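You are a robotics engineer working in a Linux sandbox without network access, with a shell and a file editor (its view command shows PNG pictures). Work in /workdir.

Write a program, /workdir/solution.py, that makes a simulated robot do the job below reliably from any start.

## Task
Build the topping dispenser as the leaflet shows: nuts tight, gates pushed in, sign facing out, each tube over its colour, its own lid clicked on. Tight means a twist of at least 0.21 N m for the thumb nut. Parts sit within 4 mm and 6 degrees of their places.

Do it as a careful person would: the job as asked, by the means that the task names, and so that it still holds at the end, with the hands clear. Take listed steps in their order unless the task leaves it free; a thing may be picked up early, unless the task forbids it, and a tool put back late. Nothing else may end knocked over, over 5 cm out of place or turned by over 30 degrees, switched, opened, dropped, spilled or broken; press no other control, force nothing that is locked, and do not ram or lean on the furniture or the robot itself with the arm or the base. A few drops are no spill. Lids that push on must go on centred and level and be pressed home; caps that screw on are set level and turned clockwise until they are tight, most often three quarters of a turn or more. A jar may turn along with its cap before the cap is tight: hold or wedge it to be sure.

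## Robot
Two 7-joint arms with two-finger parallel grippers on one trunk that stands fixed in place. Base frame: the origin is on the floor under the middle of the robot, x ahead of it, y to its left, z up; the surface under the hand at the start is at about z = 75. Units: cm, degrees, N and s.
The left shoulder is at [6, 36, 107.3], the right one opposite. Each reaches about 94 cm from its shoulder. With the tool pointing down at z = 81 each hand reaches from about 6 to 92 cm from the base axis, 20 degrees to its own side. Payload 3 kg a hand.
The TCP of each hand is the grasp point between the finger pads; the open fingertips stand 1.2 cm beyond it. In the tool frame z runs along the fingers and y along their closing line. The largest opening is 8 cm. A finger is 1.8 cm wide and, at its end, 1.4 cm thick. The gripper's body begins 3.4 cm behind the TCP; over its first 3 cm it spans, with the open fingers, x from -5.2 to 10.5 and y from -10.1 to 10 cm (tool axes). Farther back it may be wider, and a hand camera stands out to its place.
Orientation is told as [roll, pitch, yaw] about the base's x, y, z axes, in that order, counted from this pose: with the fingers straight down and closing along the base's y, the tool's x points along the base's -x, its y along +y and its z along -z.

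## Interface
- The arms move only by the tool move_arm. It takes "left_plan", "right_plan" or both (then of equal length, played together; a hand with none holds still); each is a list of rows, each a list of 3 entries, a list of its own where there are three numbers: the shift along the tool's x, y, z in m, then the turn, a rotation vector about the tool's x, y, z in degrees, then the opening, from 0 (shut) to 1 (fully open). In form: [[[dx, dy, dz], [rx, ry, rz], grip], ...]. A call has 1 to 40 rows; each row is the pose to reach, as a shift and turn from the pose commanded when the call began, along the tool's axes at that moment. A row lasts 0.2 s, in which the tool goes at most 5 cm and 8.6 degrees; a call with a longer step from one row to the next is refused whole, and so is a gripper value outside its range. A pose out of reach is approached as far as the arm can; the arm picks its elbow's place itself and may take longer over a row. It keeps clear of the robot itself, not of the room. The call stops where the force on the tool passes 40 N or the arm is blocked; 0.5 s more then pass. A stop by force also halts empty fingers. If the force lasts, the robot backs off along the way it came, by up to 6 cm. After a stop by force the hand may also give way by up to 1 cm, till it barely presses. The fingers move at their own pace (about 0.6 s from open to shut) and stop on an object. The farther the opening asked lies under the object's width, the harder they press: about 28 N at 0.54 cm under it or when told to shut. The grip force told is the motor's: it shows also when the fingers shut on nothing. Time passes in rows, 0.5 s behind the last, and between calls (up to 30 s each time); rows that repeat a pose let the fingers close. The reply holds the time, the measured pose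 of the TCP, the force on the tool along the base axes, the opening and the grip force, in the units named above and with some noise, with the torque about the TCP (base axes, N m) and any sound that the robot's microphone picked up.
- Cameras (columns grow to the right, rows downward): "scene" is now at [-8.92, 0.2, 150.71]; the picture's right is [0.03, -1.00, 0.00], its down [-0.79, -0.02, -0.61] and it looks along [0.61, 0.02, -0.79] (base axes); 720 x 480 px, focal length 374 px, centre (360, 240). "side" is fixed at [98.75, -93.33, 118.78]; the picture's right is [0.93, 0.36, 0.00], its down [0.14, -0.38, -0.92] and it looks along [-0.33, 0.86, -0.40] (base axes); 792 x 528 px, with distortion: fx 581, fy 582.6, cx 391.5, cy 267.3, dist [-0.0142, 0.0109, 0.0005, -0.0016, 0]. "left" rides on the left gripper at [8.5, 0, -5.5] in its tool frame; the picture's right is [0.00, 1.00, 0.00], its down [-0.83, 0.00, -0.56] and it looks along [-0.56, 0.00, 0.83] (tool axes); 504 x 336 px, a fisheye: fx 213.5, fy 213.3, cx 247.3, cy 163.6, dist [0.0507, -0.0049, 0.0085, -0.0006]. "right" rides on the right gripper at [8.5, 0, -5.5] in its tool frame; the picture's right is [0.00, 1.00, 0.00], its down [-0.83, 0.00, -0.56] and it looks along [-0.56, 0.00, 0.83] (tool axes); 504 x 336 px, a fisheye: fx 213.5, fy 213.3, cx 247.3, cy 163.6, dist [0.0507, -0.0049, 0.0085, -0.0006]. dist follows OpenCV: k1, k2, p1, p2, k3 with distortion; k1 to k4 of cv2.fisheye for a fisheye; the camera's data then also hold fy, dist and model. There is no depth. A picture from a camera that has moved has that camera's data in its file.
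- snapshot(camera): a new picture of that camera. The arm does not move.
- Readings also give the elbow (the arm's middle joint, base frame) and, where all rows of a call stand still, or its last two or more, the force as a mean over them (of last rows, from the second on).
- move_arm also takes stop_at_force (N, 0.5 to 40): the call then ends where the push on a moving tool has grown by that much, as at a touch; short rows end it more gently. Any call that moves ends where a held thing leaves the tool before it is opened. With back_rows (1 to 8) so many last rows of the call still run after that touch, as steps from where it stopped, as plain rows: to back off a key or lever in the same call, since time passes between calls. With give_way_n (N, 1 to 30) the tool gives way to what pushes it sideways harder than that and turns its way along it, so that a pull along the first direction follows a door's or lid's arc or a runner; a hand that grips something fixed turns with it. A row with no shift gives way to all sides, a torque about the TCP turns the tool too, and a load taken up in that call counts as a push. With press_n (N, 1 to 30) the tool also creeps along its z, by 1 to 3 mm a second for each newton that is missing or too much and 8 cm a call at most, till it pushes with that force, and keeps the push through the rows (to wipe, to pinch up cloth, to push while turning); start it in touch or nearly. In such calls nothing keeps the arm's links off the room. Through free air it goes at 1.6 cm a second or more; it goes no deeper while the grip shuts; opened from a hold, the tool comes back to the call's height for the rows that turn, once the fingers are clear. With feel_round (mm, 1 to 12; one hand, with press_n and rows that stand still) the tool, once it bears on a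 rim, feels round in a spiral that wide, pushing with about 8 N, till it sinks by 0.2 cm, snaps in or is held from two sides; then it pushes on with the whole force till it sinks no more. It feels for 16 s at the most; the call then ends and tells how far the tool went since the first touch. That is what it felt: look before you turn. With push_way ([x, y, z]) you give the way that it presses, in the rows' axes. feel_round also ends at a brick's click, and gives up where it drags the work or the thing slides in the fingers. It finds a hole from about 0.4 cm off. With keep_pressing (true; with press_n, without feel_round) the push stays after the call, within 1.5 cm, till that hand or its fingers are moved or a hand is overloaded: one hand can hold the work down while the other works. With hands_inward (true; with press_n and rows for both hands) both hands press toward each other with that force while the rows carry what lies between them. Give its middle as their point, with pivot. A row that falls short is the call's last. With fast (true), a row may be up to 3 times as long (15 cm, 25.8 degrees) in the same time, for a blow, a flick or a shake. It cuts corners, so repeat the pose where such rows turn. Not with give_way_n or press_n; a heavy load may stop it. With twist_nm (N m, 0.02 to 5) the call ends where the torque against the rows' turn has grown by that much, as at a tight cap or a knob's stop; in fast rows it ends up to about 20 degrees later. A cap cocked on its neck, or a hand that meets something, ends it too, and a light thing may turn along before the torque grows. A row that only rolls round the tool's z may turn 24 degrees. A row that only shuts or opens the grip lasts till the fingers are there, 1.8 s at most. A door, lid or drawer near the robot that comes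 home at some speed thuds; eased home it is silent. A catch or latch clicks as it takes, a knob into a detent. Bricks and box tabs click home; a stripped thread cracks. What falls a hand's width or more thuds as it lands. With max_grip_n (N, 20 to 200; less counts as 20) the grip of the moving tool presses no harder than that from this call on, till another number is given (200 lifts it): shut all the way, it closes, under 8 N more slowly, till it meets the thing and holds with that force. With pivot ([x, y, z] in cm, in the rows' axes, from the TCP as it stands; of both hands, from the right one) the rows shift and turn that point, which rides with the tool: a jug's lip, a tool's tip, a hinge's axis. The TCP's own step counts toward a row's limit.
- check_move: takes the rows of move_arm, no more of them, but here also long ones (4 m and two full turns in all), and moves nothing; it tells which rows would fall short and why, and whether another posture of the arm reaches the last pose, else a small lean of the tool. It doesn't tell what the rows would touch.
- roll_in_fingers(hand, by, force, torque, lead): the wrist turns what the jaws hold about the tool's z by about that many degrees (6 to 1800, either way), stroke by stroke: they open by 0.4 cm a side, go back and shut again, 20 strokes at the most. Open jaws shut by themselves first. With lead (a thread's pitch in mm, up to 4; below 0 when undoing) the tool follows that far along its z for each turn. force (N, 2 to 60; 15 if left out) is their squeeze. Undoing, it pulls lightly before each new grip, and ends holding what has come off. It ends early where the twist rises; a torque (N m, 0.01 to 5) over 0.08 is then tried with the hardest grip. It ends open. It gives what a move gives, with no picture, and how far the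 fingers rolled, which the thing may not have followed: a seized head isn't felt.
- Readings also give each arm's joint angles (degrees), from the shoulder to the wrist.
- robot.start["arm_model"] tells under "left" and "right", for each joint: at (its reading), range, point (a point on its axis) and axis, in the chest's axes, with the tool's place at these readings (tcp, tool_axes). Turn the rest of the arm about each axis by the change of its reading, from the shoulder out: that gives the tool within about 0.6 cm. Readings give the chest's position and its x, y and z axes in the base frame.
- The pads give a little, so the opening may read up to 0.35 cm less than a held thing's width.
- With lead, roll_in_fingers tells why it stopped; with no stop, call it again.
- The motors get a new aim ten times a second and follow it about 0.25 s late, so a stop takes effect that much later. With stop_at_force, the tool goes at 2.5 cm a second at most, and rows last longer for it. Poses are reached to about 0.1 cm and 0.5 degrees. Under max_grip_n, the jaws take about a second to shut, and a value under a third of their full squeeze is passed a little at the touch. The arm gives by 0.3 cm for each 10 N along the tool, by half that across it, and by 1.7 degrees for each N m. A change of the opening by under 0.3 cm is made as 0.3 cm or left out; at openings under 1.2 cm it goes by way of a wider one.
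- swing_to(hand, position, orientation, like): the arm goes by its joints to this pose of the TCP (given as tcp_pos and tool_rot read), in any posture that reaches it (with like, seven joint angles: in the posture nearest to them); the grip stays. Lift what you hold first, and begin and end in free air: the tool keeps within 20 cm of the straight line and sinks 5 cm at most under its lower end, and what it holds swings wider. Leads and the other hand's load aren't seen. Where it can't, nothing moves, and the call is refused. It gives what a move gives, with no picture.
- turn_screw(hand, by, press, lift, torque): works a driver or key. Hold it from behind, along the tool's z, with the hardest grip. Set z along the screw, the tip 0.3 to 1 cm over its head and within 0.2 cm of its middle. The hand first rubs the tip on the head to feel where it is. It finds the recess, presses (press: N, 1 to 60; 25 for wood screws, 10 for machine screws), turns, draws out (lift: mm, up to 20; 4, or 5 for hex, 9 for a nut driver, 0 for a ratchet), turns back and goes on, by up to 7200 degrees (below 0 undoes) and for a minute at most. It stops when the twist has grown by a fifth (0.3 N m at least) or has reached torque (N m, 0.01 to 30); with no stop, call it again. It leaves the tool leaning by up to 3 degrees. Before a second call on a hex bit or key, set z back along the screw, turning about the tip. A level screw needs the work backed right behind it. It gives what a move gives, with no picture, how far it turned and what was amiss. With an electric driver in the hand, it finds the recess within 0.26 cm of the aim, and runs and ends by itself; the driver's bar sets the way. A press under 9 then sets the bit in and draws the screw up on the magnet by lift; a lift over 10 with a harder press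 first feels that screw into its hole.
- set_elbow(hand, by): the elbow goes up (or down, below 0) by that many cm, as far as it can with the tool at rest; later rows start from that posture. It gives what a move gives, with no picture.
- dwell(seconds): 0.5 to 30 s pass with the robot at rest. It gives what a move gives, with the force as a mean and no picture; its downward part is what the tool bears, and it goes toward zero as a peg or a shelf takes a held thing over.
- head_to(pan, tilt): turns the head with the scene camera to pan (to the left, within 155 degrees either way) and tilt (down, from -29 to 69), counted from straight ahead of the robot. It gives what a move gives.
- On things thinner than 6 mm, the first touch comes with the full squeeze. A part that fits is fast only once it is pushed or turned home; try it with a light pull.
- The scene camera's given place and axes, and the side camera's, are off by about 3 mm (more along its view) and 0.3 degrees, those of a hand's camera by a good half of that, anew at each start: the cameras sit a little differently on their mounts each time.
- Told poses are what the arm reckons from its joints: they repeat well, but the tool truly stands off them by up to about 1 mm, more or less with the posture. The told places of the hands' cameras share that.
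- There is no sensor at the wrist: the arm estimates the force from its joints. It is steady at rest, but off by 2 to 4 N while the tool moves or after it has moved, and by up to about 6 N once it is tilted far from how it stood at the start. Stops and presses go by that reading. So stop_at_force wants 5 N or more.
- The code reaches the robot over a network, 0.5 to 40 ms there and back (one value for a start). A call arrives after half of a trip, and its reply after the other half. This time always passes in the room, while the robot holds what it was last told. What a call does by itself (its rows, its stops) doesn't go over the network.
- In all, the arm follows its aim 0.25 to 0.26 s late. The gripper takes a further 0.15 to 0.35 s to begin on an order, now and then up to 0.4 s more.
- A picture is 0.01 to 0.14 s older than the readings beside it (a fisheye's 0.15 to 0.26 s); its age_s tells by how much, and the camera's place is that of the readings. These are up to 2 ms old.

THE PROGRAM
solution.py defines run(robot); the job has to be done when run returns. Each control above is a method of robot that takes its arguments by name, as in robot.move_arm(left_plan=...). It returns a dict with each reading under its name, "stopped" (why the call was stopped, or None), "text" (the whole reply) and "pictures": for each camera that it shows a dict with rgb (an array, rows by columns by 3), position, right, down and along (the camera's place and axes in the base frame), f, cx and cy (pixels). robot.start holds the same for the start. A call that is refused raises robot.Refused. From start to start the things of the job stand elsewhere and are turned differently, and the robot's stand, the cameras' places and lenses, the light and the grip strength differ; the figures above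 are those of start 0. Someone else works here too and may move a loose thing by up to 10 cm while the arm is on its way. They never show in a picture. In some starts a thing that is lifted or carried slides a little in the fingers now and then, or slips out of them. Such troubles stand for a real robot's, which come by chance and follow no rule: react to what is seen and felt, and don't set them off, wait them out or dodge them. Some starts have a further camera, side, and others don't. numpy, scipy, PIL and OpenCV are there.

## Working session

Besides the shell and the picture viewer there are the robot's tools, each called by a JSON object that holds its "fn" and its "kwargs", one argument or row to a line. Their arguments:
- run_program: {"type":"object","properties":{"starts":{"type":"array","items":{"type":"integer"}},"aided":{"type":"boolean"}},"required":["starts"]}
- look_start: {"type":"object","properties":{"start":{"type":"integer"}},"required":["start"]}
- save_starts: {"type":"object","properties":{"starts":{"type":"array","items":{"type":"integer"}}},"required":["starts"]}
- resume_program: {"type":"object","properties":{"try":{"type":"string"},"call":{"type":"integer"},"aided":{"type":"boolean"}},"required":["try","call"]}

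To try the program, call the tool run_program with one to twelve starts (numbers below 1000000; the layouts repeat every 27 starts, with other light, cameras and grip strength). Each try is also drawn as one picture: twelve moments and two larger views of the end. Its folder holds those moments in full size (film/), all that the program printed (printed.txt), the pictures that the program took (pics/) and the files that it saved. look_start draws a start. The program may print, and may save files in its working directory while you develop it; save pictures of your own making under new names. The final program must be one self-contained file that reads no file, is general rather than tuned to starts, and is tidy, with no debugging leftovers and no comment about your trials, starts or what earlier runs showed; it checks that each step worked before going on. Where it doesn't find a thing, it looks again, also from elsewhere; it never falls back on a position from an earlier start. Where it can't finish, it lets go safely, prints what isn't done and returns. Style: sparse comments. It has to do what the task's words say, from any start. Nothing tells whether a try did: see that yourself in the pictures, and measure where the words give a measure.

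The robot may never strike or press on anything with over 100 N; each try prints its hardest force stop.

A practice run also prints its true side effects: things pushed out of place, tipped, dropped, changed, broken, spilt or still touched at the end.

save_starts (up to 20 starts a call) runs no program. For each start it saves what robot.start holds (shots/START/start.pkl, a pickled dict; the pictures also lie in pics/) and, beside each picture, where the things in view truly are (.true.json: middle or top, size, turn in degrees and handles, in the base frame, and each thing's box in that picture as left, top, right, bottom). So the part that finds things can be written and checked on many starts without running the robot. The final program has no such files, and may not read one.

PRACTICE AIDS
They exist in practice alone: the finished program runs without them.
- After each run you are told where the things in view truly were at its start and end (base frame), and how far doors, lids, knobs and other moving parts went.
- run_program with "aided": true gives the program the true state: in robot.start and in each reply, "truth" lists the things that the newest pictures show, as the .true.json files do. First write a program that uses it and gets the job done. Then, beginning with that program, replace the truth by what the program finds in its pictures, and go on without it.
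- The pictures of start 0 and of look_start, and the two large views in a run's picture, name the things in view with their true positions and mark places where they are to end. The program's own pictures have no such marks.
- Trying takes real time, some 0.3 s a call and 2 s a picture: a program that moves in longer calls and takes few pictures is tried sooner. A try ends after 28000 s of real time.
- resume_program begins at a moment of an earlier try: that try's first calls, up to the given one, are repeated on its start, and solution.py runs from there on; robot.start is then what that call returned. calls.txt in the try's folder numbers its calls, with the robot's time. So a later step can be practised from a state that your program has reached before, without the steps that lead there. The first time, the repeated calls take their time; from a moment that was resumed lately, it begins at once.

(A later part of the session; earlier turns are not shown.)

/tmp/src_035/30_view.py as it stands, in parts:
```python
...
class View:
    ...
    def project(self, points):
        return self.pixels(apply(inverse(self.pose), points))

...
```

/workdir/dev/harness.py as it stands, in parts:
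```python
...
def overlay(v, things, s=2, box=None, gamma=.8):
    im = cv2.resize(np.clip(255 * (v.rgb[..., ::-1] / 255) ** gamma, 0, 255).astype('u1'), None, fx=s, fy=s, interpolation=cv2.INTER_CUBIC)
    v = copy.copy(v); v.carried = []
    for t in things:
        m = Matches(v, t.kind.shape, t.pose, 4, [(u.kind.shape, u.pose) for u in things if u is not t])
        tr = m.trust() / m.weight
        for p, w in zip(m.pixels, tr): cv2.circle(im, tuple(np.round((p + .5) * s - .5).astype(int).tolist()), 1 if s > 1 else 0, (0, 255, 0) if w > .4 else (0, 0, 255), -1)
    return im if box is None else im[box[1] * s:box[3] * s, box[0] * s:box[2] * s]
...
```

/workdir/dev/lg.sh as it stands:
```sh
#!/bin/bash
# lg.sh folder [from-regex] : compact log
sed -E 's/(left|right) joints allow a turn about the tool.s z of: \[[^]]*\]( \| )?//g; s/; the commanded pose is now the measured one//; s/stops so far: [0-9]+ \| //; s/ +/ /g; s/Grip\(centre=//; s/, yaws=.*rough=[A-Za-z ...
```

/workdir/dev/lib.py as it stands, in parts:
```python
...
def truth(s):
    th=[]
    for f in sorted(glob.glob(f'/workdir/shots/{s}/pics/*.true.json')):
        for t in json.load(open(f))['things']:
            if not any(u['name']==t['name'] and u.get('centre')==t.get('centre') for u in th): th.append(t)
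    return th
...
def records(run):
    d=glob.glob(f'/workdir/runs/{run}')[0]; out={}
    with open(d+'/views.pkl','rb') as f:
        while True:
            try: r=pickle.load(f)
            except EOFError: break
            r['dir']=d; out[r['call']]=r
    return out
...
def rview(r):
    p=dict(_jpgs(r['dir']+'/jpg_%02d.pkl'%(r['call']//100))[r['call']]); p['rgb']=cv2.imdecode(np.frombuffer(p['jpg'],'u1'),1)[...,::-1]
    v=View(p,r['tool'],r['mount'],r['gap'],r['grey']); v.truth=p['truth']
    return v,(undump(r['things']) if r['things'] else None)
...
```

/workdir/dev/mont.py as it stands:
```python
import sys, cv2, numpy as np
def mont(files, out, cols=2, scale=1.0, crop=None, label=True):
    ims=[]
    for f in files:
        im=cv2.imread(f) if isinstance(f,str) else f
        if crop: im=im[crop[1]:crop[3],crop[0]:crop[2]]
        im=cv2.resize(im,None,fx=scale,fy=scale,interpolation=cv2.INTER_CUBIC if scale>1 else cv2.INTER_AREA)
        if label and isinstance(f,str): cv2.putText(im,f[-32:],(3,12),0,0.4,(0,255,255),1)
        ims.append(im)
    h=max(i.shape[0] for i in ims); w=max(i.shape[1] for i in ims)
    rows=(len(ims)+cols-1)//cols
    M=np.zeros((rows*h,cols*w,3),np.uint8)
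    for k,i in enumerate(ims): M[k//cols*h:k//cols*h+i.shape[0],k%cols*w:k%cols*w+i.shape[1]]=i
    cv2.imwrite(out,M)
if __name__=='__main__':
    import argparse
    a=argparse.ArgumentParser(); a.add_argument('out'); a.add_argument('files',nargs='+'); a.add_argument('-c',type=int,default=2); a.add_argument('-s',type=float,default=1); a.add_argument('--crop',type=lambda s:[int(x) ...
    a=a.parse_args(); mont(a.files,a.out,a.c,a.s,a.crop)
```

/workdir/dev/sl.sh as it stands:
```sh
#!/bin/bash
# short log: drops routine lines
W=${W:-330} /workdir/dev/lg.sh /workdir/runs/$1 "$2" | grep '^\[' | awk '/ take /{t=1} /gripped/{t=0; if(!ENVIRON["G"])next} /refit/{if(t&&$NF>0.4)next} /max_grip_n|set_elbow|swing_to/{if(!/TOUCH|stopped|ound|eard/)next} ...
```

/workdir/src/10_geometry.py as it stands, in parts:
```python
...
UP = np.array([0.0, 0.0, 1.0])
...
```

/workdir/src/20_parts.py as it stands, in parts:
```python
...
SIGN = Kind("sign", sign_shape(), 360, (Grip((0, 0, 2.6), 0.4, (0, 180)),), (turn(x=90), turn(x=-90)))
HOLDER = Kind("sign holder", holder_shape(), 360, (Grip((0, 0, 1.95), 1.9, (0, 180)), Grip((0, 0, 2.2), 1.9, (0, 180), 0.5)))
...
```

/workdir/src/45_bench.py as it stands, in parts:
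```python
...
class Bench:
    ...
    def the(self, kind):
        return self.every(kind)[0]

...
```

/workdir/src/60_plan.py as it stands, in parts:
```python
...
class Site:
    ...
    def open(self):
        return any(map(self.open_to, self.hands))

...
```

```bash
cd /workdir; W=230 dev/sl.sh 036_start98 "STEP 3" | grep -v elbow | head -48; echo; W=230 dev/sl.sh 036_start83 "STEP 3" | grep -v elbow | sed -n '8,62p'
```

```text
[207] STEP 3 sign
[222] refit stand (45.13 3.63 75.00|119.0) [ .01 .04 0 0 0 0 ] .65
[229] refit sign holder (58.24 28.89 75.00|62.7) [.01 .01 0 0 0 .02] .50
[229] labels [np.float64(-3.430538871913757e-05), np.float64(0.47120393842435904)]
[229] refit sign (58.27 28.89 75.60|-117.0) [ .04 -.01 0 0 0 0 ] .28
[229] take sign holder (58.24 28.89 75.00|-117.3) left (0, 0, 1.95), yaws=(0, 180), cost=0.0, play=1.6, pitches=(-180, 180), rough=False, slant=(0, 0, 0)) lean 0 1.12
[231] refit sign holder (58.34 28.90 75.00|-117.4) [ .1 .01 0 0 0 -.12] .39
[242] hold [-.01 -.01] .63 gap 1.83
[253] refit sign holder (58.09 26.76 75.00|82.1) [-.04 .05 0 0 0 .13] .51
[253] labels [np.float64(0.0), np.float64(-.4400619184091976)]
[253] refit sign (58.10 26.76 75.60|82.4) [-.01 0 0 0 0 -.01] .04
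[258] refit sign (58.11 26.75 75.60|82.4) [0 0 0 0 0 .] .38
[260] squeeze .50 1.18 [7.98, 8.01]
[261] squeeze .20 1.08 [7.98, 8.01]
[262] squeeze 0 3.46 [7.92, 7.95]
[263] squeeze -.10 6.49 [7.86, 7.89]
[267] refit stand (45.19 3.68 75.00|118.8) [ .06 .05 0 0 0 -.21] .50
[267] refit sign (49.40 6.00 78.40|117.3) [-.02 -.02 0 0 0 -1.7 ] .50
[269] {'saf': 7} left [43.43, 18.93, 80.41] F [-1.4, 4.1, -.8] gap 7.89 TOUCH
[269] sign 0 0 1.23 3.79 [array([-1.4, 4.1, -.8]), array([ 2.5, -2.4, -1.3])]
[272] refit stand (45.20 3.68 75.00|118.8) [ .01 0 0 0 0 0 ] .51
[272] refit sign (49.38 5.97 78.40|117.9) [-.1 -.08 0 0 0 -.96] .51
[274] sign 0 .12 .11 7.48 [array([-3.5, 8.2, -1.1]), array([ 2.5, -5.6, 1. ])]
[276] refit stand (45.11 3.62 75.00|118.9) [-.09 -.06 0 0 0 .12] .43
[276] sticks out [ .01 .4 0 0 0 -.8 ] .59
[280] seated [ .27 .11 .11 -2.06 3.68 .27] .66
[280] STEP 4 putting the sign's holder back
[280] take sign holder (58.09 26.76 75.00|82.1) left (0, 0, 1.95), yaws=(0, 180), cost=0.0, play=1.6, pitches=(-180, 180), rough=False, slant=(0, 0, 0)) lean 0 1.12
[297] hold [-.03 -.01] .55 gap 1.83
[304] end; cpu 102.07

[171] refit sign holder (74.22 -29.58 75.00|62.0) [ .07 -.04 0 0 0 .11] .32
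[179] hold [.05 .02] .60 gap 1.81
[181] {'saf': 6} right [33.81, -34.69, 77.18] F [-1.3, -1.0, -1.8] gap 1.81 TOUCH
[191] refit sign holder (33.65 -34.71 75.00|57.9) [-.08 .03 0 0 0 -.07] .38
[191] labels [np.float64(-.008041349569232116), np.float64(-.21341416578807731)]
[191] refit sign (33.78 -34.79 75.60|57.8) [ .4 -.23 0 0 0 .02] .16
[198] refit sign (33.38 -34.57 75.60|57.8) [ 0 0 0 0 0 .] .23
[200] squeeze .50 -.20 [7.99, 7.99]
[201] squeeze .20 .59 [7.97, 7.99]
[202] squeeze 0 4.52 [7.91, 7.94]
[203] squeeze -.10 7.32 [7.86, 7.86]
[208] refit stand (64.77 .33 75.00|90.4) [ .07 -.01 0 0 0 -.07] .56
[208] refit sign (70.18 .43 78.40|89.6) [ .58 .05 0 0 0 -.84] .60
[210] {'saf': 7} left [70.1, 14.59, 80.63] F [.8, 5.0, .1] gap 7.91 TOUCH
[210] sign 0 0 1.28 5.88 [array([.8, 5. , .1]), array([-1.1, -6.8, -.5])]
[213] refit stand (64.81 .33 75.00|90.6) [ .04 0 0 0 0 .23] .56
[213] refit sign (70.16 .39 78.40|89.4) [ .49 .02 0 0 0 -.92] .58
[215] {'saf': 7} left [70.03, 14.71, 80.64] F [.1, 2.6, -.9] gap 7.91 TOUCH
[215] sign 0 .12 1.29 4.03 [array([ .1, 2.6, -.9]), array([-1.2, -5.5, -2.2])]
[218] refit stand (64.82 .35 75.00|90.3) [ .01 .01 0 0 0 -.24] .55
[218] refit sign (70.28 .48 78.40|89.5) [ .57 .09 0 0 0 -1.11] .55
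[220] {'saf': 7} left [70.25, 14.62, 80.31] F [-1.0, 1.9, -1.8] gap 7.91 TOUCH
[220] sign 0 -.12 1.23 3.08 [array([-1. , 1.9, -1.8]), array([ 1.3, -4.2, -2.7])]
[223] refit stand (64.83 .36 75.00|90.4) [.02 .01 0 0 0 .01] .54
[223] refit sign (70.21 .39 78.40|90.2) [ .49 .01 0 0 0 -.13] .59
[225] {'saf': 7} left [70.54, 14.79, 80.57] F [-1.1, 2.4, -2.3] gap 7.91 TOUCH
[225] sign .12 0 1.22 4.00 [array([-1.1, 2.4, -2.3]), array([-1.2, -5.6, 0 ])]
[228] refit stand (64.80 .35 75.00|90.3) [-.03 0 0 0 0 -.03] .57
[228] refit sign (70.08 .40 78.40|89.5) [ .35 .02 0 0 0 -.84] .64
[230] {'saf': 7} left [70.35, 14.63, 80.37] F [-.3, 2.0, -.9] gap 7.91 TOUCH
[230] sign -.12 0 1.24 3.99 [array([-.3, 2. , -.9]), array([-1.1, -6. , -.3])]
[233] refit stand (64.80 .35 75.00|90.3) [ 0 -.01 0 0 0 -.08] .56
[233] refit sign (70.08 .41 78.40|89.8) [ .37 .03 0 0 0 -.53] .61
[235] {'saf': 7} left [70.4, 14.73, 80.6] F [-.4, 3.7, .0] gap 7.91 TOUCH
[235] sign .12 .12 1.25 4.25 [array([-.4, 3.7, 0 ]), array([-.9, -4.8, -1.1])]
[238] refit stand (64.81 .34 75.00|90.5) [ .01 -.01 0 0 0 .2 ] .56
[238] refit sign (70.18 .44 78.40|89.2) [ .47 .07 0 0 0 -1.1 ] .54
[240] {'saf': 7} left [70.33, 14.81, 80.61] F [1.6, 3.6, .2] gap 7.91 TOUCH
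[240] sign .12 -.12 1.26 4.33 [array([1.6, 3.6, .2]), array([ .6, -5.1, 0 ])]
[243] refit stand (64.77 .36 75.00|90.4) [-.05 .02 0 0 0 -.07] .58
[243] refit sign (70.00 .39 78.40|89.9) [ .28 .02 0 0 0 -.54] .62
[245] {'saf': 7} left [70.31, 14.56, 80.46] F [.3, 1.6, -2.5] gap 7.94 TOUCH
[245] sign -.12 .12 1.21 3.05 [array([ .3, 1.6, -2.5]), array([ 0 , -4.5, .4])]
[248] refit stand (64.82 .34 75.00|90.5) [ .05 -.02 0 0 0 .07] .57
[248] refit sign (69.99 .43 78.40|90.0) [ .32 .04 0 0 0 -.41] .63
[250] {'saf': 7} left [70.56, 14.54, 80.52] F [-1.1, 2.1, -.1] gap 7.91 TOUCH
[250] sign -.12 -.12 1.24 4.51 [array([-1.1, 2.1, -.1]), array([ .5, -6.9, -.3])]
[255] refit sign holder (33.81 -34.75 75.00|57.4) [ .16 -.04 0 0 0 -.53] .59
[255] refit sign (33.98 -34.81 77.40|56.3) [ .33 -.1 0 0 0 -1.58] .52
[257] sign 0 0 .19 16.89 [array([ 9.7, 13.5, -.1]), array([ -7.3, -15.7, -.2])]
[259] refit sign holder (33.86 -34.79 75.00|58.1) [ .05 -.05 0 0 0 .74] .54
[259] sticks out [ .06 .39 0 0 0 -2.05] .59
[262] TROUBLE the sign isn't in its clips
[264] Traceback (most recent call last):
[264] end; cpu 137.26
```

```bash
cd /workdir; cat dev/ov.py; python dev/ov.py 036_start83 197 198 207 208 s=2 c=2; ls runs/036_start83/film
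```

```text
exec(open('/workdir/dev/lib.py').read())
# ov.py run calls... [box=l,t,r,b] [s=2] [c=2] [raw=1]
o=dict(a.split('=') for a in sys.argv if '=' in a); R=records(sys.argv[1]); ims=[]
for c in [int(a) for a in sys.argv[2:] if '=' not in a]:
    c=min(R,key=lambda k:abs(k-c)); v,b=rview(R[c]); im=overlay(v,[] if 'raw' in o else [t for t in b.things if np.linalg.norm(t.centre-v.eye)<float(o.get('d',35))],int(o.get('s',2)),eval(o.get('box','None')),float(o.get('g',.7)))
    cv2.putText(im,str(c),(5,18),0,.6,(0,255,255),2); ims.append(im)
mont(ims,'/tmp/m.png',min(len(ims),int(o.get('c',2))))
00_0s.png
01_20s.png
02_63s.png
03_98s.png
04_131s.png
05_160s.png
06_205s.png
07_248s.png
08_307s.png
09_367s.png
10_454s.png
11_526s.png
```

View /tmp/m.png

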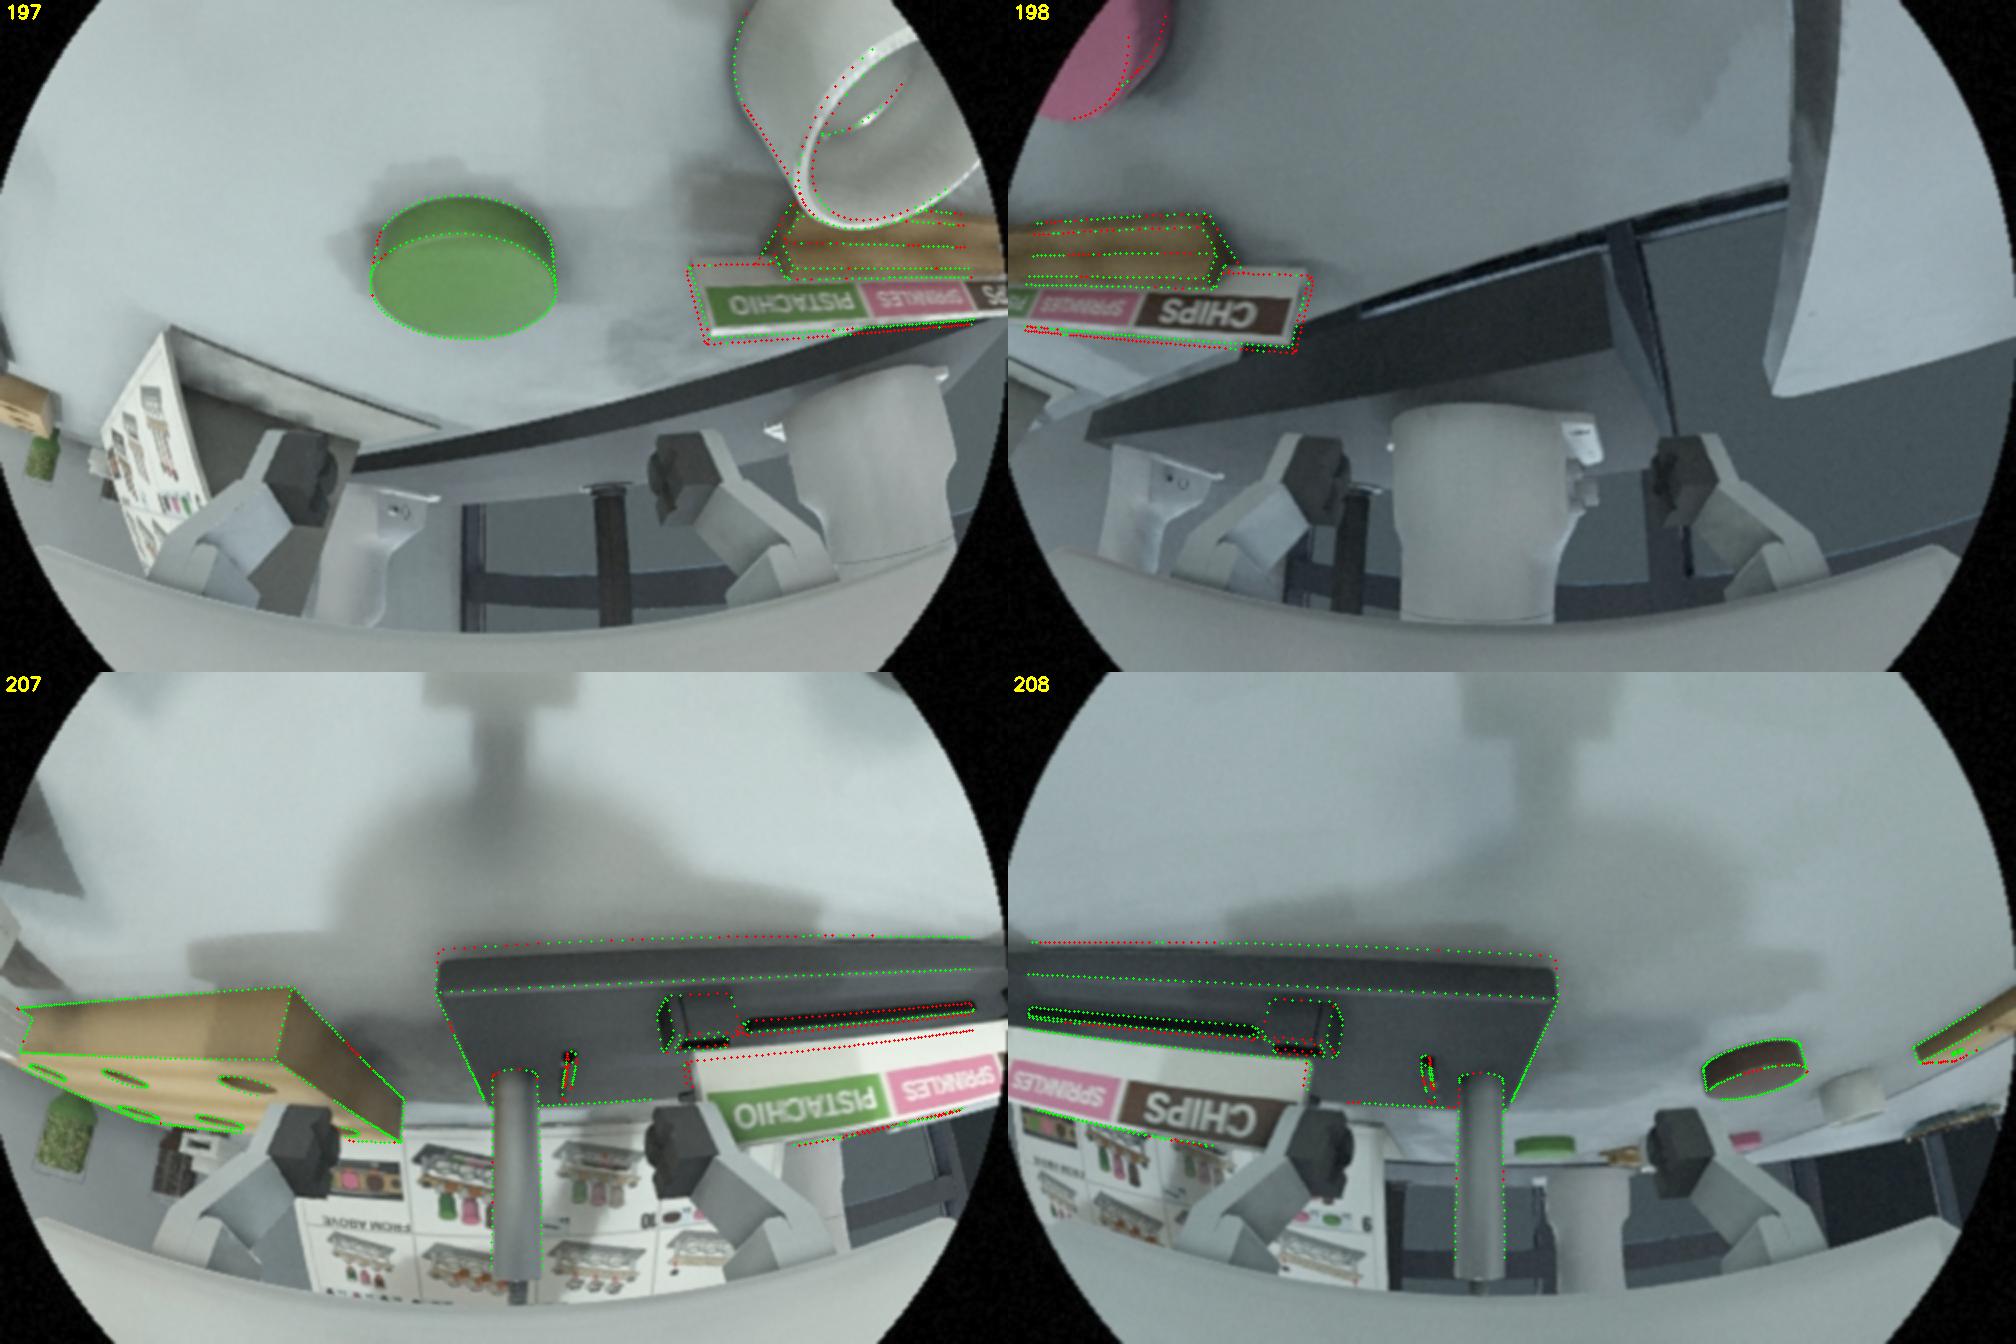

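```bash
cd /workdir; cat > /tmp/b.py <<'E'
exec(open('/workdir/dev/lib.py').read())
print([t for t in truth(0) if 'sign' in t['name']])
ims=[]
for run,lo,hi in (('036_start98',246,253),('036_start83',184,191),('036_start85',270,290),('036_start106',520,536)):
    R=records(run)
    for c in [c for c in R if lo<=c<=hi][:3]:
        v,b=rview(R[c]); s=b.the(HOLDER); p=v.project(s.centre+UP).astype(int); l,t=np.clip(p-(90,55),0,(504-180,336-110))
        im=overlay(v,[s,b.the(SIGN)],3,(l,t,l+180,t+110)); cv2.putText(im,'%s %d'%(run[-3:],c),(5,18),0,.6,(0,255,255),2); ims.append(im)
mont(ims,'/tmp/m.png',3)
E
python /tmp/b.py; for s in 81 85 106; do grep -a " sign -\?[0-9]\|squeeze\|sticks out\|seated\|TROUB\|labels" runs/036_start$s/log.txt | sed 's/\[array.*//; s/np.float64//g' | cut -c1-70 | paste - - - ; done
```

```text
[{'name': 'topping sign', 'centre': [59.5, -32.0, 76.9], 'size': [18.0, 0.4, 2.6], 'yaw': 109.0, 'tilt': 0, 'foot_top_z': [75.6, 78.2], 'box': [-6, 104, 32, 141]}]
[48 261s] TROUBLE the bridge has slipped	[213 663s]   labels [(-0.43253126677599674), (0.0)]	[239 705s]   labels [(0.0), (-0.5741208968466156)]
[246 721s]   squeeze 0.50 -1.38 [7.96, 7.99]	[247 722s]   squeeze 0.20 -0.46 [7.96, 7.99]	[248 723s]   squeeze 0 2.86 [7.92, 7.96]
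[249 725s]   squeeze -0.10 6.17 [7.85, 7.88]	[255 746s]   sign 0 0 2.23 4.24 	[260 754s]   sign 0 0.12 2.22 3.67 
[265 761s]   sign 0 -0.12 2.15 4.42 	[270 769s]   sign 0.12 0 2.18 4.48 	[275 778s]   sign -0.12 0 2.16 4.69 
[280 786s]   sign 0.12 0.12 2.13 3.49 	[285 794s]   sign 0.12 -0.12 2.14 5.11 	[290 802s]   sign -0.12 0.12 2.12 4.41 
[295 809s]   sign -0.12 -0.12 1.95 4.79 	[301 827s]   sign 0 0 0.97 5.22 	[306 836s]   sign 0 0.12 0.98 5.15 
[311 845s]   sign 0 -0.12 1.01 6.27 	[316 854s]   sign 0.12 0 1.02 5.47 	[321 863s]   sign -0.12 0 0.98 6.14 
[326 871s]   sign 0.12 0.12 1.00 4.70 	[331 879s]   sign 0.12 -0.12 0.94 4.60 	[336 887s]   sign -0.12 0.12 1.01 5.33 
[341 895s]   sign -0.12 -0.12 0.95 5.01 	[344 898s] TROUBLE the sign isn't in its clips	[375 958s]   labels [(0.0), (-0.347281618255947)]
[382 976s]   squeeze 0.50 -0.57 [7.96, 7.99]	[383 977s]   squeeze 0.20 -0.75 [7.96, 7.99]	[384 978s]   squeeze 0 2.36 [7.92, 7.96]
[385 980s]   squeeze -0.10 4.91 [7.88, 7.92]	[386 981s]   squeeze -0.20 9.57 [7.81, 7.85]	[392 1000s]   sign 0 0 1.25 5.75 
[397 1008s]   sign 0 0.12 1.24 5.71 	[402 1016s]   sign 0 -0.12 1.24 5.57 	[407 1024s]   sign 0.12 0 1.27 5.21 
[412 1032s]   sign -0.12 0 1.26 5.83 	[417 1040s]   sign 0.12 0.12 1.34 5.22 	[422 1047s]   sign 0.12 -0.12 1.19 4.94 
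[427 1055s]   sign -0.12 0.12 1.24 3.74 	[432 1063s]   sign -0.12 -0.12 1.28 4.74 	[438 1083s]   sign 0 0 0.99 6.92 
[443 1090s]   sign 0 0.12 1.21 5.16 	[448 1099s]   sign 0 -0.12 0.18 12.86 	[450 1102s]   sticks out [0.04 0.53 0.   0.   0.   0.22] 0.58
[453 1105s] TROUBLE the sign isn't in its clips	[482 1165s]   labels [(0.0), (-0.4892169515710353)]	[489 1182s]   squeeze 0.50 -0.09 [7.96, 7.99]
[490 1183s]   squeeze 0.20 0.81 [7.96, 7.99]	[491 1184s]   squeeze 0 4.41 [7.92, 7.96]	[492 1186s]   squeeze -0.10 8.17 [7.85, 7.88]
[498 1206s]   sign 0 0 0.16 15.78 	[500 1209s]   sticks out [ 0.    0.34  0.    0.    0.   -0.17] 0.58	[504 1215s]   seated [ 0.06  0.07  0.11 -1.27  4.32 -0.44] 0.67
[215 618s]   labels [(0.0), (0.37239547490276137)]	[228 633s] TROUBLE the sign holder has slipped	[266 706s]   labels [(0.47821937876710613), (0.0)]
[289 751s]   labels [(0.0), (-0.4628623595939341)]	[297 769s]   squeeze 0.50 0.07 [8.0, 7.97]	[298 770s]   squeeze 0.20 0.80 [8.0, 7.97]
[299 771s]   squeeze 0 2.40 [7.97, 7.94]	[300 772s]   squeeze -0.10 5.04 [7.94, 7.9]	[301 774s]   squeeze -0.20 9.31 [7.87, 7.87]
[307 788s]   sign 0 0 0.18 18.41 	[309 792s]   sticks out [ 0.01  0.47 -0.   -0.   -0.   -0.1 ] 0.63	[313 798s]   seated [ 0.17  0.1   0.18 -0.64  3.89 -0.2 ] 0.66
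[289 957s] TROUBLE the stand doesn't come within reach	[422 1344s] TROUBLE the stand doesn't come within reach	[513 1554s]   labels [(-0.40148201802928696), (0.0)]
[536 1620s]   labels [(0.0), (-0.4118573762205912)]	[543 1634s]   squeeze 0.50 1.81 [7.98, 8.0]	[544 1634s]   squeeze 0.20 1.39 [7.98, 7.98]
[545 1636s]   squeeze 0 5.64 [7.9, 7.9]	[546 1637s]   squeeze -0.10 9.05 [7.82, 7.84]	[552 1654s]   sign 0 0 0.18 11.13 
[554 1657s]   sticks out [ 0.    0.21 -0.   -0.   -0.   -0.99] 0.57	[558 1662s]   seated [ 0.35 -0.01  0.04  0.77  5.61 -0.35] 0.70	
```

View /tmp/m.png

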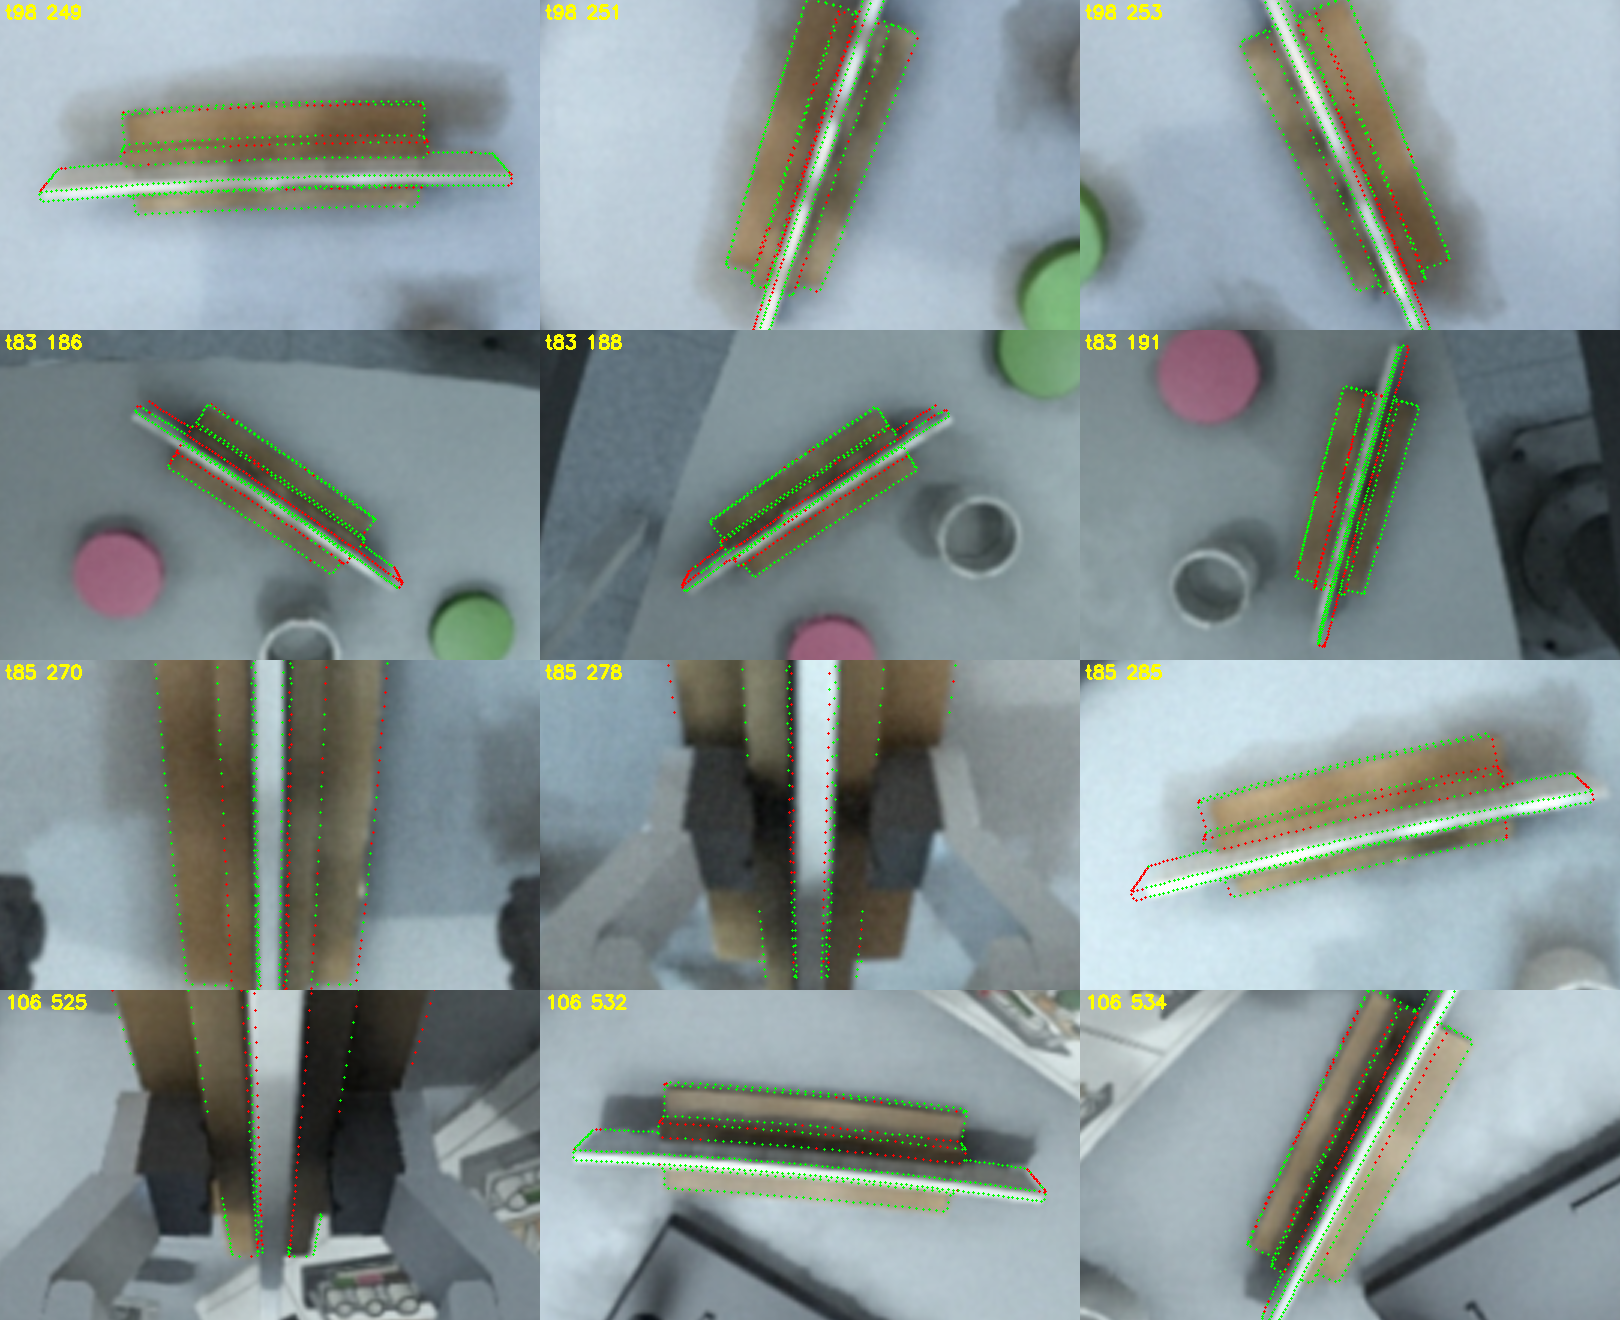

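```bash
cd /workdir; python dev/ov.py 036_start81 243 244 252 253 389 390 495 496 499 500 s=2 c=2 box=0,110,504,270; W=200 dev/sl.sh 036_start81 "STEP 3" | grep -v elbow | sed -n '1,22p'
```

```text
[189] STEP 3 sign
[206] refit stand (62.05 -8.11 75.00|106.9) [-.01 .04 0 0 0 -.04] .58
[213] refit sign holder (59.48 -32.01 75.00|-71.5) [-.04 .02 0 0 0 .07] .39
[213] labels [np.float64(-.43253126677599674), np.float64(0.0)]
[213] refit sign (59.51 -32.00 75.60|108.5) [ .07 -.02 0 0 0 -.01] .03
[213] take sign holder (59.48 -32.01 75.00|108.5) right (0, 0, 1.95), yaws=(0, 180), cost=0.0, play=1.6, pitches=(-180, 180), rough=False, slant=(0, 0, 0)) lean 10 2.01
[217] refit sign holder (59.52 -32.02 75.00|108.4) [ .04 -.01 0 0 0 -.07] .40
[228] hold [ .02 -.01] .65 gap 1.80
[239] refit sign holder (54.49 -27.05 75.00|98.0) [ .12 0 0 0 0 .01] .42
[239] labels [np.float64(0.0), np.float64(-.5741208968466156)]
[239] refit sign (54.46 -27.02 75.60|98.1) [ 0 -.01 0 0 0 .01] .00
[244] refit sign (54.46 -27.01 75.60|98.1) [ 0 0 0 0 0 .] .35
[246] squeeze .50 -1.38 [7.96, 7.99]
[247] squeeze .20 -.46 [7.96, 7.99]
[248] squeeze 0 2.86 [7.92, 7.96]
[249] squeeze -.10 6.17 [7.85, 7.88]
[253] refit stand (62.13 -8.11 75.00|107.2) [.08 0 0 0 0 .26] .51
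[253] refit sign (66.74 -6.87 78.40|110.0) [ .01 -.19 0 0 0 3.05] .58
[255] {'saf': 7} left [64.76, 7.64, 81.58] F [-1.5, 5.1, -.6] gap 7.92 TOUCH
[255] sign 0 0 2.23 4.24 [array([-1.5, 5.1, -.6]), array([-.1, -3.3, .8])]
[258] refit stand (62.13 -8.09 75.00|107.1) [ .01 .02 0 0 0 -.06] .51
[258] refit sign (66.76 -6.85 78.40|109.9) [-.05 -.19 0 0 0 2.77] .60
```

View /tmp/m.png

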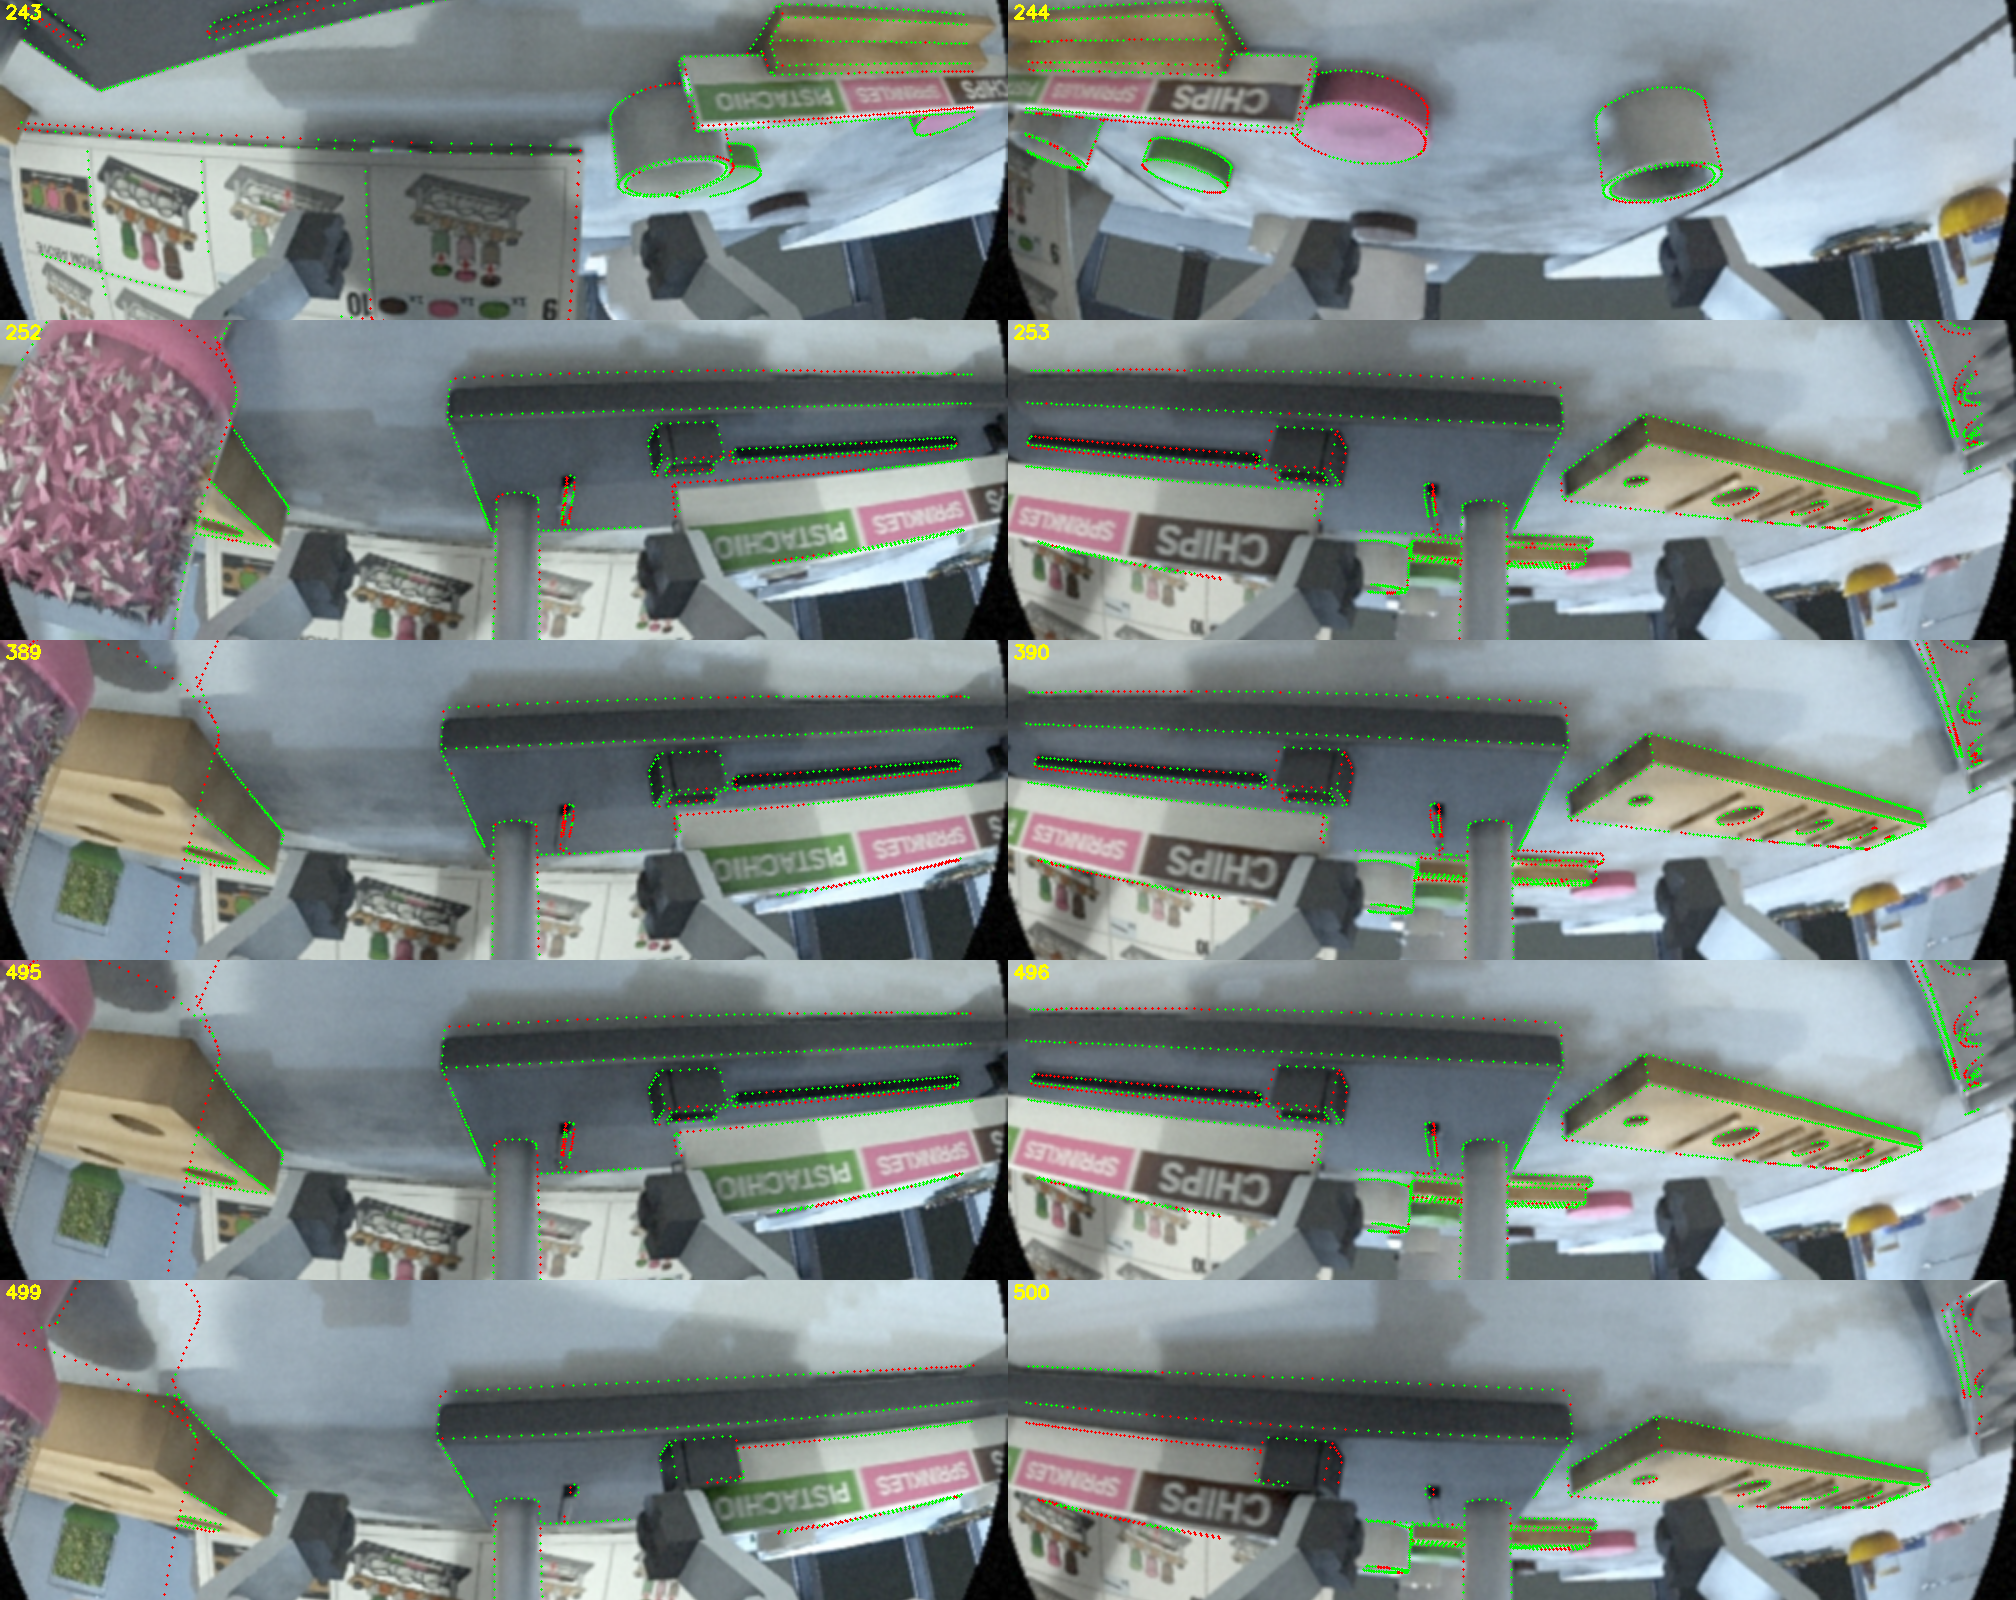

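```bash
cd /workdir; sed -n '/^class Matches/,/^def align_with/p' src/30_view.py; sed -n '/^def examine/,/^def candidates/p' src/40_find.py; grep -n -A12 "^def colourfulness" src/40_find.py
```

```text
class Matches:
    """The image edges that lie near the visible edges of a shape."""

    def __init__(self, view, shape, pose, reach, blockers=()):
        edges = PADS.lines[0] if shape is PADS else shape.outline(apply(inverse(pose), view.eye))
        points = apply(pose, edges[:, :3])
        pixels = view.project(points)
        along = view.project(apply(pose, edges[:, :3] + 0.02 * edges[:, 3:6])) - pixels
        length = np.linalg.norm(along, axis=1) + 1e-9
        keep = view.covers(pixels, reach + 2)
        keep &= length > 0.3 * 0.02 * view.focal[0] / np.linalg.norm(points - view.eye, axis=1)
        if shape is not PADS:
            keep[keep] = view.unhidden(points[keep], blockers)
        self.view, self.edges, self.pixels = view, edges[keep], pixels[keep]
        along = along[keep] / length[keep, None]
        self.normals = along[:, ::-1] * [1, -1]
        self.weight = np.minimum(1, length[keep] / 0.02 * shape.step / 4)
        self.offsets = self.gains = self.merits = np.zeros((0, 2 + reach // 3))
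        if keep.any():
            self._scan(along, reach)

    def _scan(self, along, reach):
        steps = np.arange(-reach - 1, reach + 1.01, 0.5)
        grid = self.pixels[:, None] + steps[:, None] * self.normals[:, None]
        profile = np.mean([cv2.remap(self.view.rgb, (grid + side * along[:, None]).astype(np.float32), None,
                                     cv2.INTER_CUBIC) for side in (-1.2, 0, 1.2)], axis=0)
        slope = np.sqrt(((profile[:, 2:] - profile[:, :-2]) ** 2).mean(2))
        left, mid, right = slope[:, :-2], slope[:, 1:-1], slope[:, 2:]
        peak = (mid > left) & (mid >= right)
        offsets = steps[2:-2] + np.where(peak, 0.25 * (left - right) / (left - 2 * mid + right - 1e-9), 0)
        power = np.where(peak, mid / (1.5 + 0.015 * profile[:, 2:-2].mean(2)), 0) ** 2
        gains = self.weight[:, None] * power / (power + 1 + 0.1 * cv2.dilate(power, np.ones((1, 13), np.uint8)))
        strongest = np.argsort(-power, axis=1)[:, :self.offsets.shape[1]]
        self.offsets, self.gains, self.merits = [np.take_along_axis(values, strongest, 1)
                                                 for values in (offsets, gains, gains * (power / 25) ** 0.3)]

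    def across(self, pixels):
        return ((pixels - self.pixels) * self.normals).sum(1)

    def trust(self, moved=0.0, width=1.0):
        return (self.gains * np.exp(-0.5 * ((self.offsets.T - moved).T / width) ** 2)).max(1)


def settle(matches, moved, sigma, prior, widths, starts=1, scatter=1.0):
    """Robust least squares, from some starts, for the change that puts model edges on image edges.

    moved(change) gives the edge points' movements across their edges, one array for each Matches.
    """
    free = np.flatnonzero(sigma)
    base = np.concatenate(moved(0 * sigma))
    jacobian = np.column_stack([(np.concatenate(moved(0.01 * sigma * np.eye(len(sigma))[k])) - base) / 0.01
                                for k in free])
    offsets = np.concatenate([match.offsets for match in matches]) - base[:, None]
    merits = 0.5 * np.concatenate([match.merits for match in matches])
    if starts > 1 and len(base) > 300:
        jacobian, offsets, merits = [thinned(rows, 300) for rows in (jacobian, offsets, merits * len(base) / 300)]
    centre, rows = prior[free] / sigma[free], np.arange(len(offsets))
    changes = np.random.default_rng(0).normal(0, scatter, (starts, len(free))) * np.linspace(0, 1, starts)[:, None] ** 0.5
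    for width in np.repeat(widths, 3):
        misses = (offsets / width).astype(np.float32) - (changes @ jacobian.T / width).astype(np.float32)[..., None]
        pulls = merits.astype(np.float32) * np.exp(-0.5 * np.minimum(misses ** 2, 50))
        trust, target = pulls.max(2), offsets[rows, pulls.argmax(2)]
        scores = trust.sum(1) - (changes - centre) ** 2 @ np.full(len(free), 0.5)
        weighted = trust[:, None] * jacobian.T
        changes = np.linalg.solve(weighted @ jacobian + np.eye(len(free)),
                                  weighted @ target[..., None] + centre[:, None])[..., 0]
    change = 0 * sigma
    change[free] = changes[scores.argmax()] * sigma[free]
    return change


def agreement(matches, width=1.0):
    return sum(match.trust(width=width).sum() for match in matches) / (sum(match.weight.sum() for match in matches) + 3)


def fit(shape, guess, views, sigma, blockers=(), reach=6, about=(0, 0, 0), starts=1):
    """Refines a pose by its edges, turning it about one of its points. Also gives the share of the edges found."""
    pose = guess = guess @ shift(*about)
    back = inverse(shift(*about))
    rounds = (reach, [3, 2, 1.2][:2 + (starts > 1)], starts, 1), (6, [1.8, 1.2, 0.9], 1 + starts // 6, 0.2), (4, [1, 0.7], 1, 0)
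    for search, *options in rounds:
        matches = [Matches(view, shape, pose @ back, search, blockers) for view in views]

        def moved(change):
            return [match.across(match.view.project(apply(nudged(pose, change) @ back, match.edges[:, :3])))
                    for match in matches]

        pose = nudged(pose, settle(matches, moved, np.array(sigma, float), difference(pose, guess), *options))
    return pose @ back, agreement([Matches(view, shape, pose @ back, 4, blockers) for view in views])


def align_with_fingertips(views):
def examine(kind, guess, views, others, sigma=ON_TABLE, **search):
    """Fits a kind near a guess. The thing's score tells how well it matches the pictures."""
    blockers = [(other.kind.shape, other.pose) for other in others]
    views = best_views(kind.shape, guess, views, blockers, 4 if kind.shape.radius < 8 else 8)
    guesses = [guess] + [guess @ twin for twin in kind.twins if sigma is ON_TABLE]
    pose, edges = max((fit(kind.shape, each, views, sigma, blockers, **search) for each in guesses), key=lambda f: f[1])
    return Thing(kind, pose, edges * colour_match(kind.shape, pose, views, blockers) ** 0.5)


def overlaps(thing, others, depth=0.25):
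    for other in others:
        if other.kind in (RACK, HOLDER) and thing.pose[2, 3] > TABLE_Z + 0.4 and tilt_of(thing.pose) < 5:
            continue
        offset = np.linalg.norm(thing.centre - other.centre)
        if offset < thing.kind.shape.radius + other.kind.shape.radius:
            for first, second in ((thing, other), (other, thing)):
                distances = first.distance(second.surface(400))
                if offset < 2.2 or distances.min() < -depth or (distances < 0).mean() > 0.5 * depth:
                    return True
    return False


def candidates(kind, rests, sweep, known, ground, count):
165:def colourfulness(sign, views, blockers):
166-    """The evidence that the sign's front shows a pink and a green label; below zero where it is seen blank."""
167-    points, total = apply(sign, [[(middle + x, -0.25, 1.8) for x in spread(-2.4, 2.4, 0.2)] for middle in (0, 6)]), 0
168-    for view in views:
169-        pink, green = view.tones(view.project(points)) @ [1, -1, 0]
170-        seen = view.sees(points[0], blockers) & view.sees(points[1], blockers)
171-        total += max(-unit(view.eye - sign[:3, 3]) @ sign[:3, 1], 0) ** 2 * (pink - green - 0.17) @ seen
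172-    return total
173-
174-
175-def pinkness(tube, views, others):
176-    """Ranks a tube's filling from green (low) to pink (high). The wall is clear only where seen face on."""
177-    blockers = [(other.kind.shape, other.pose) for other in others if other is not tube]
```

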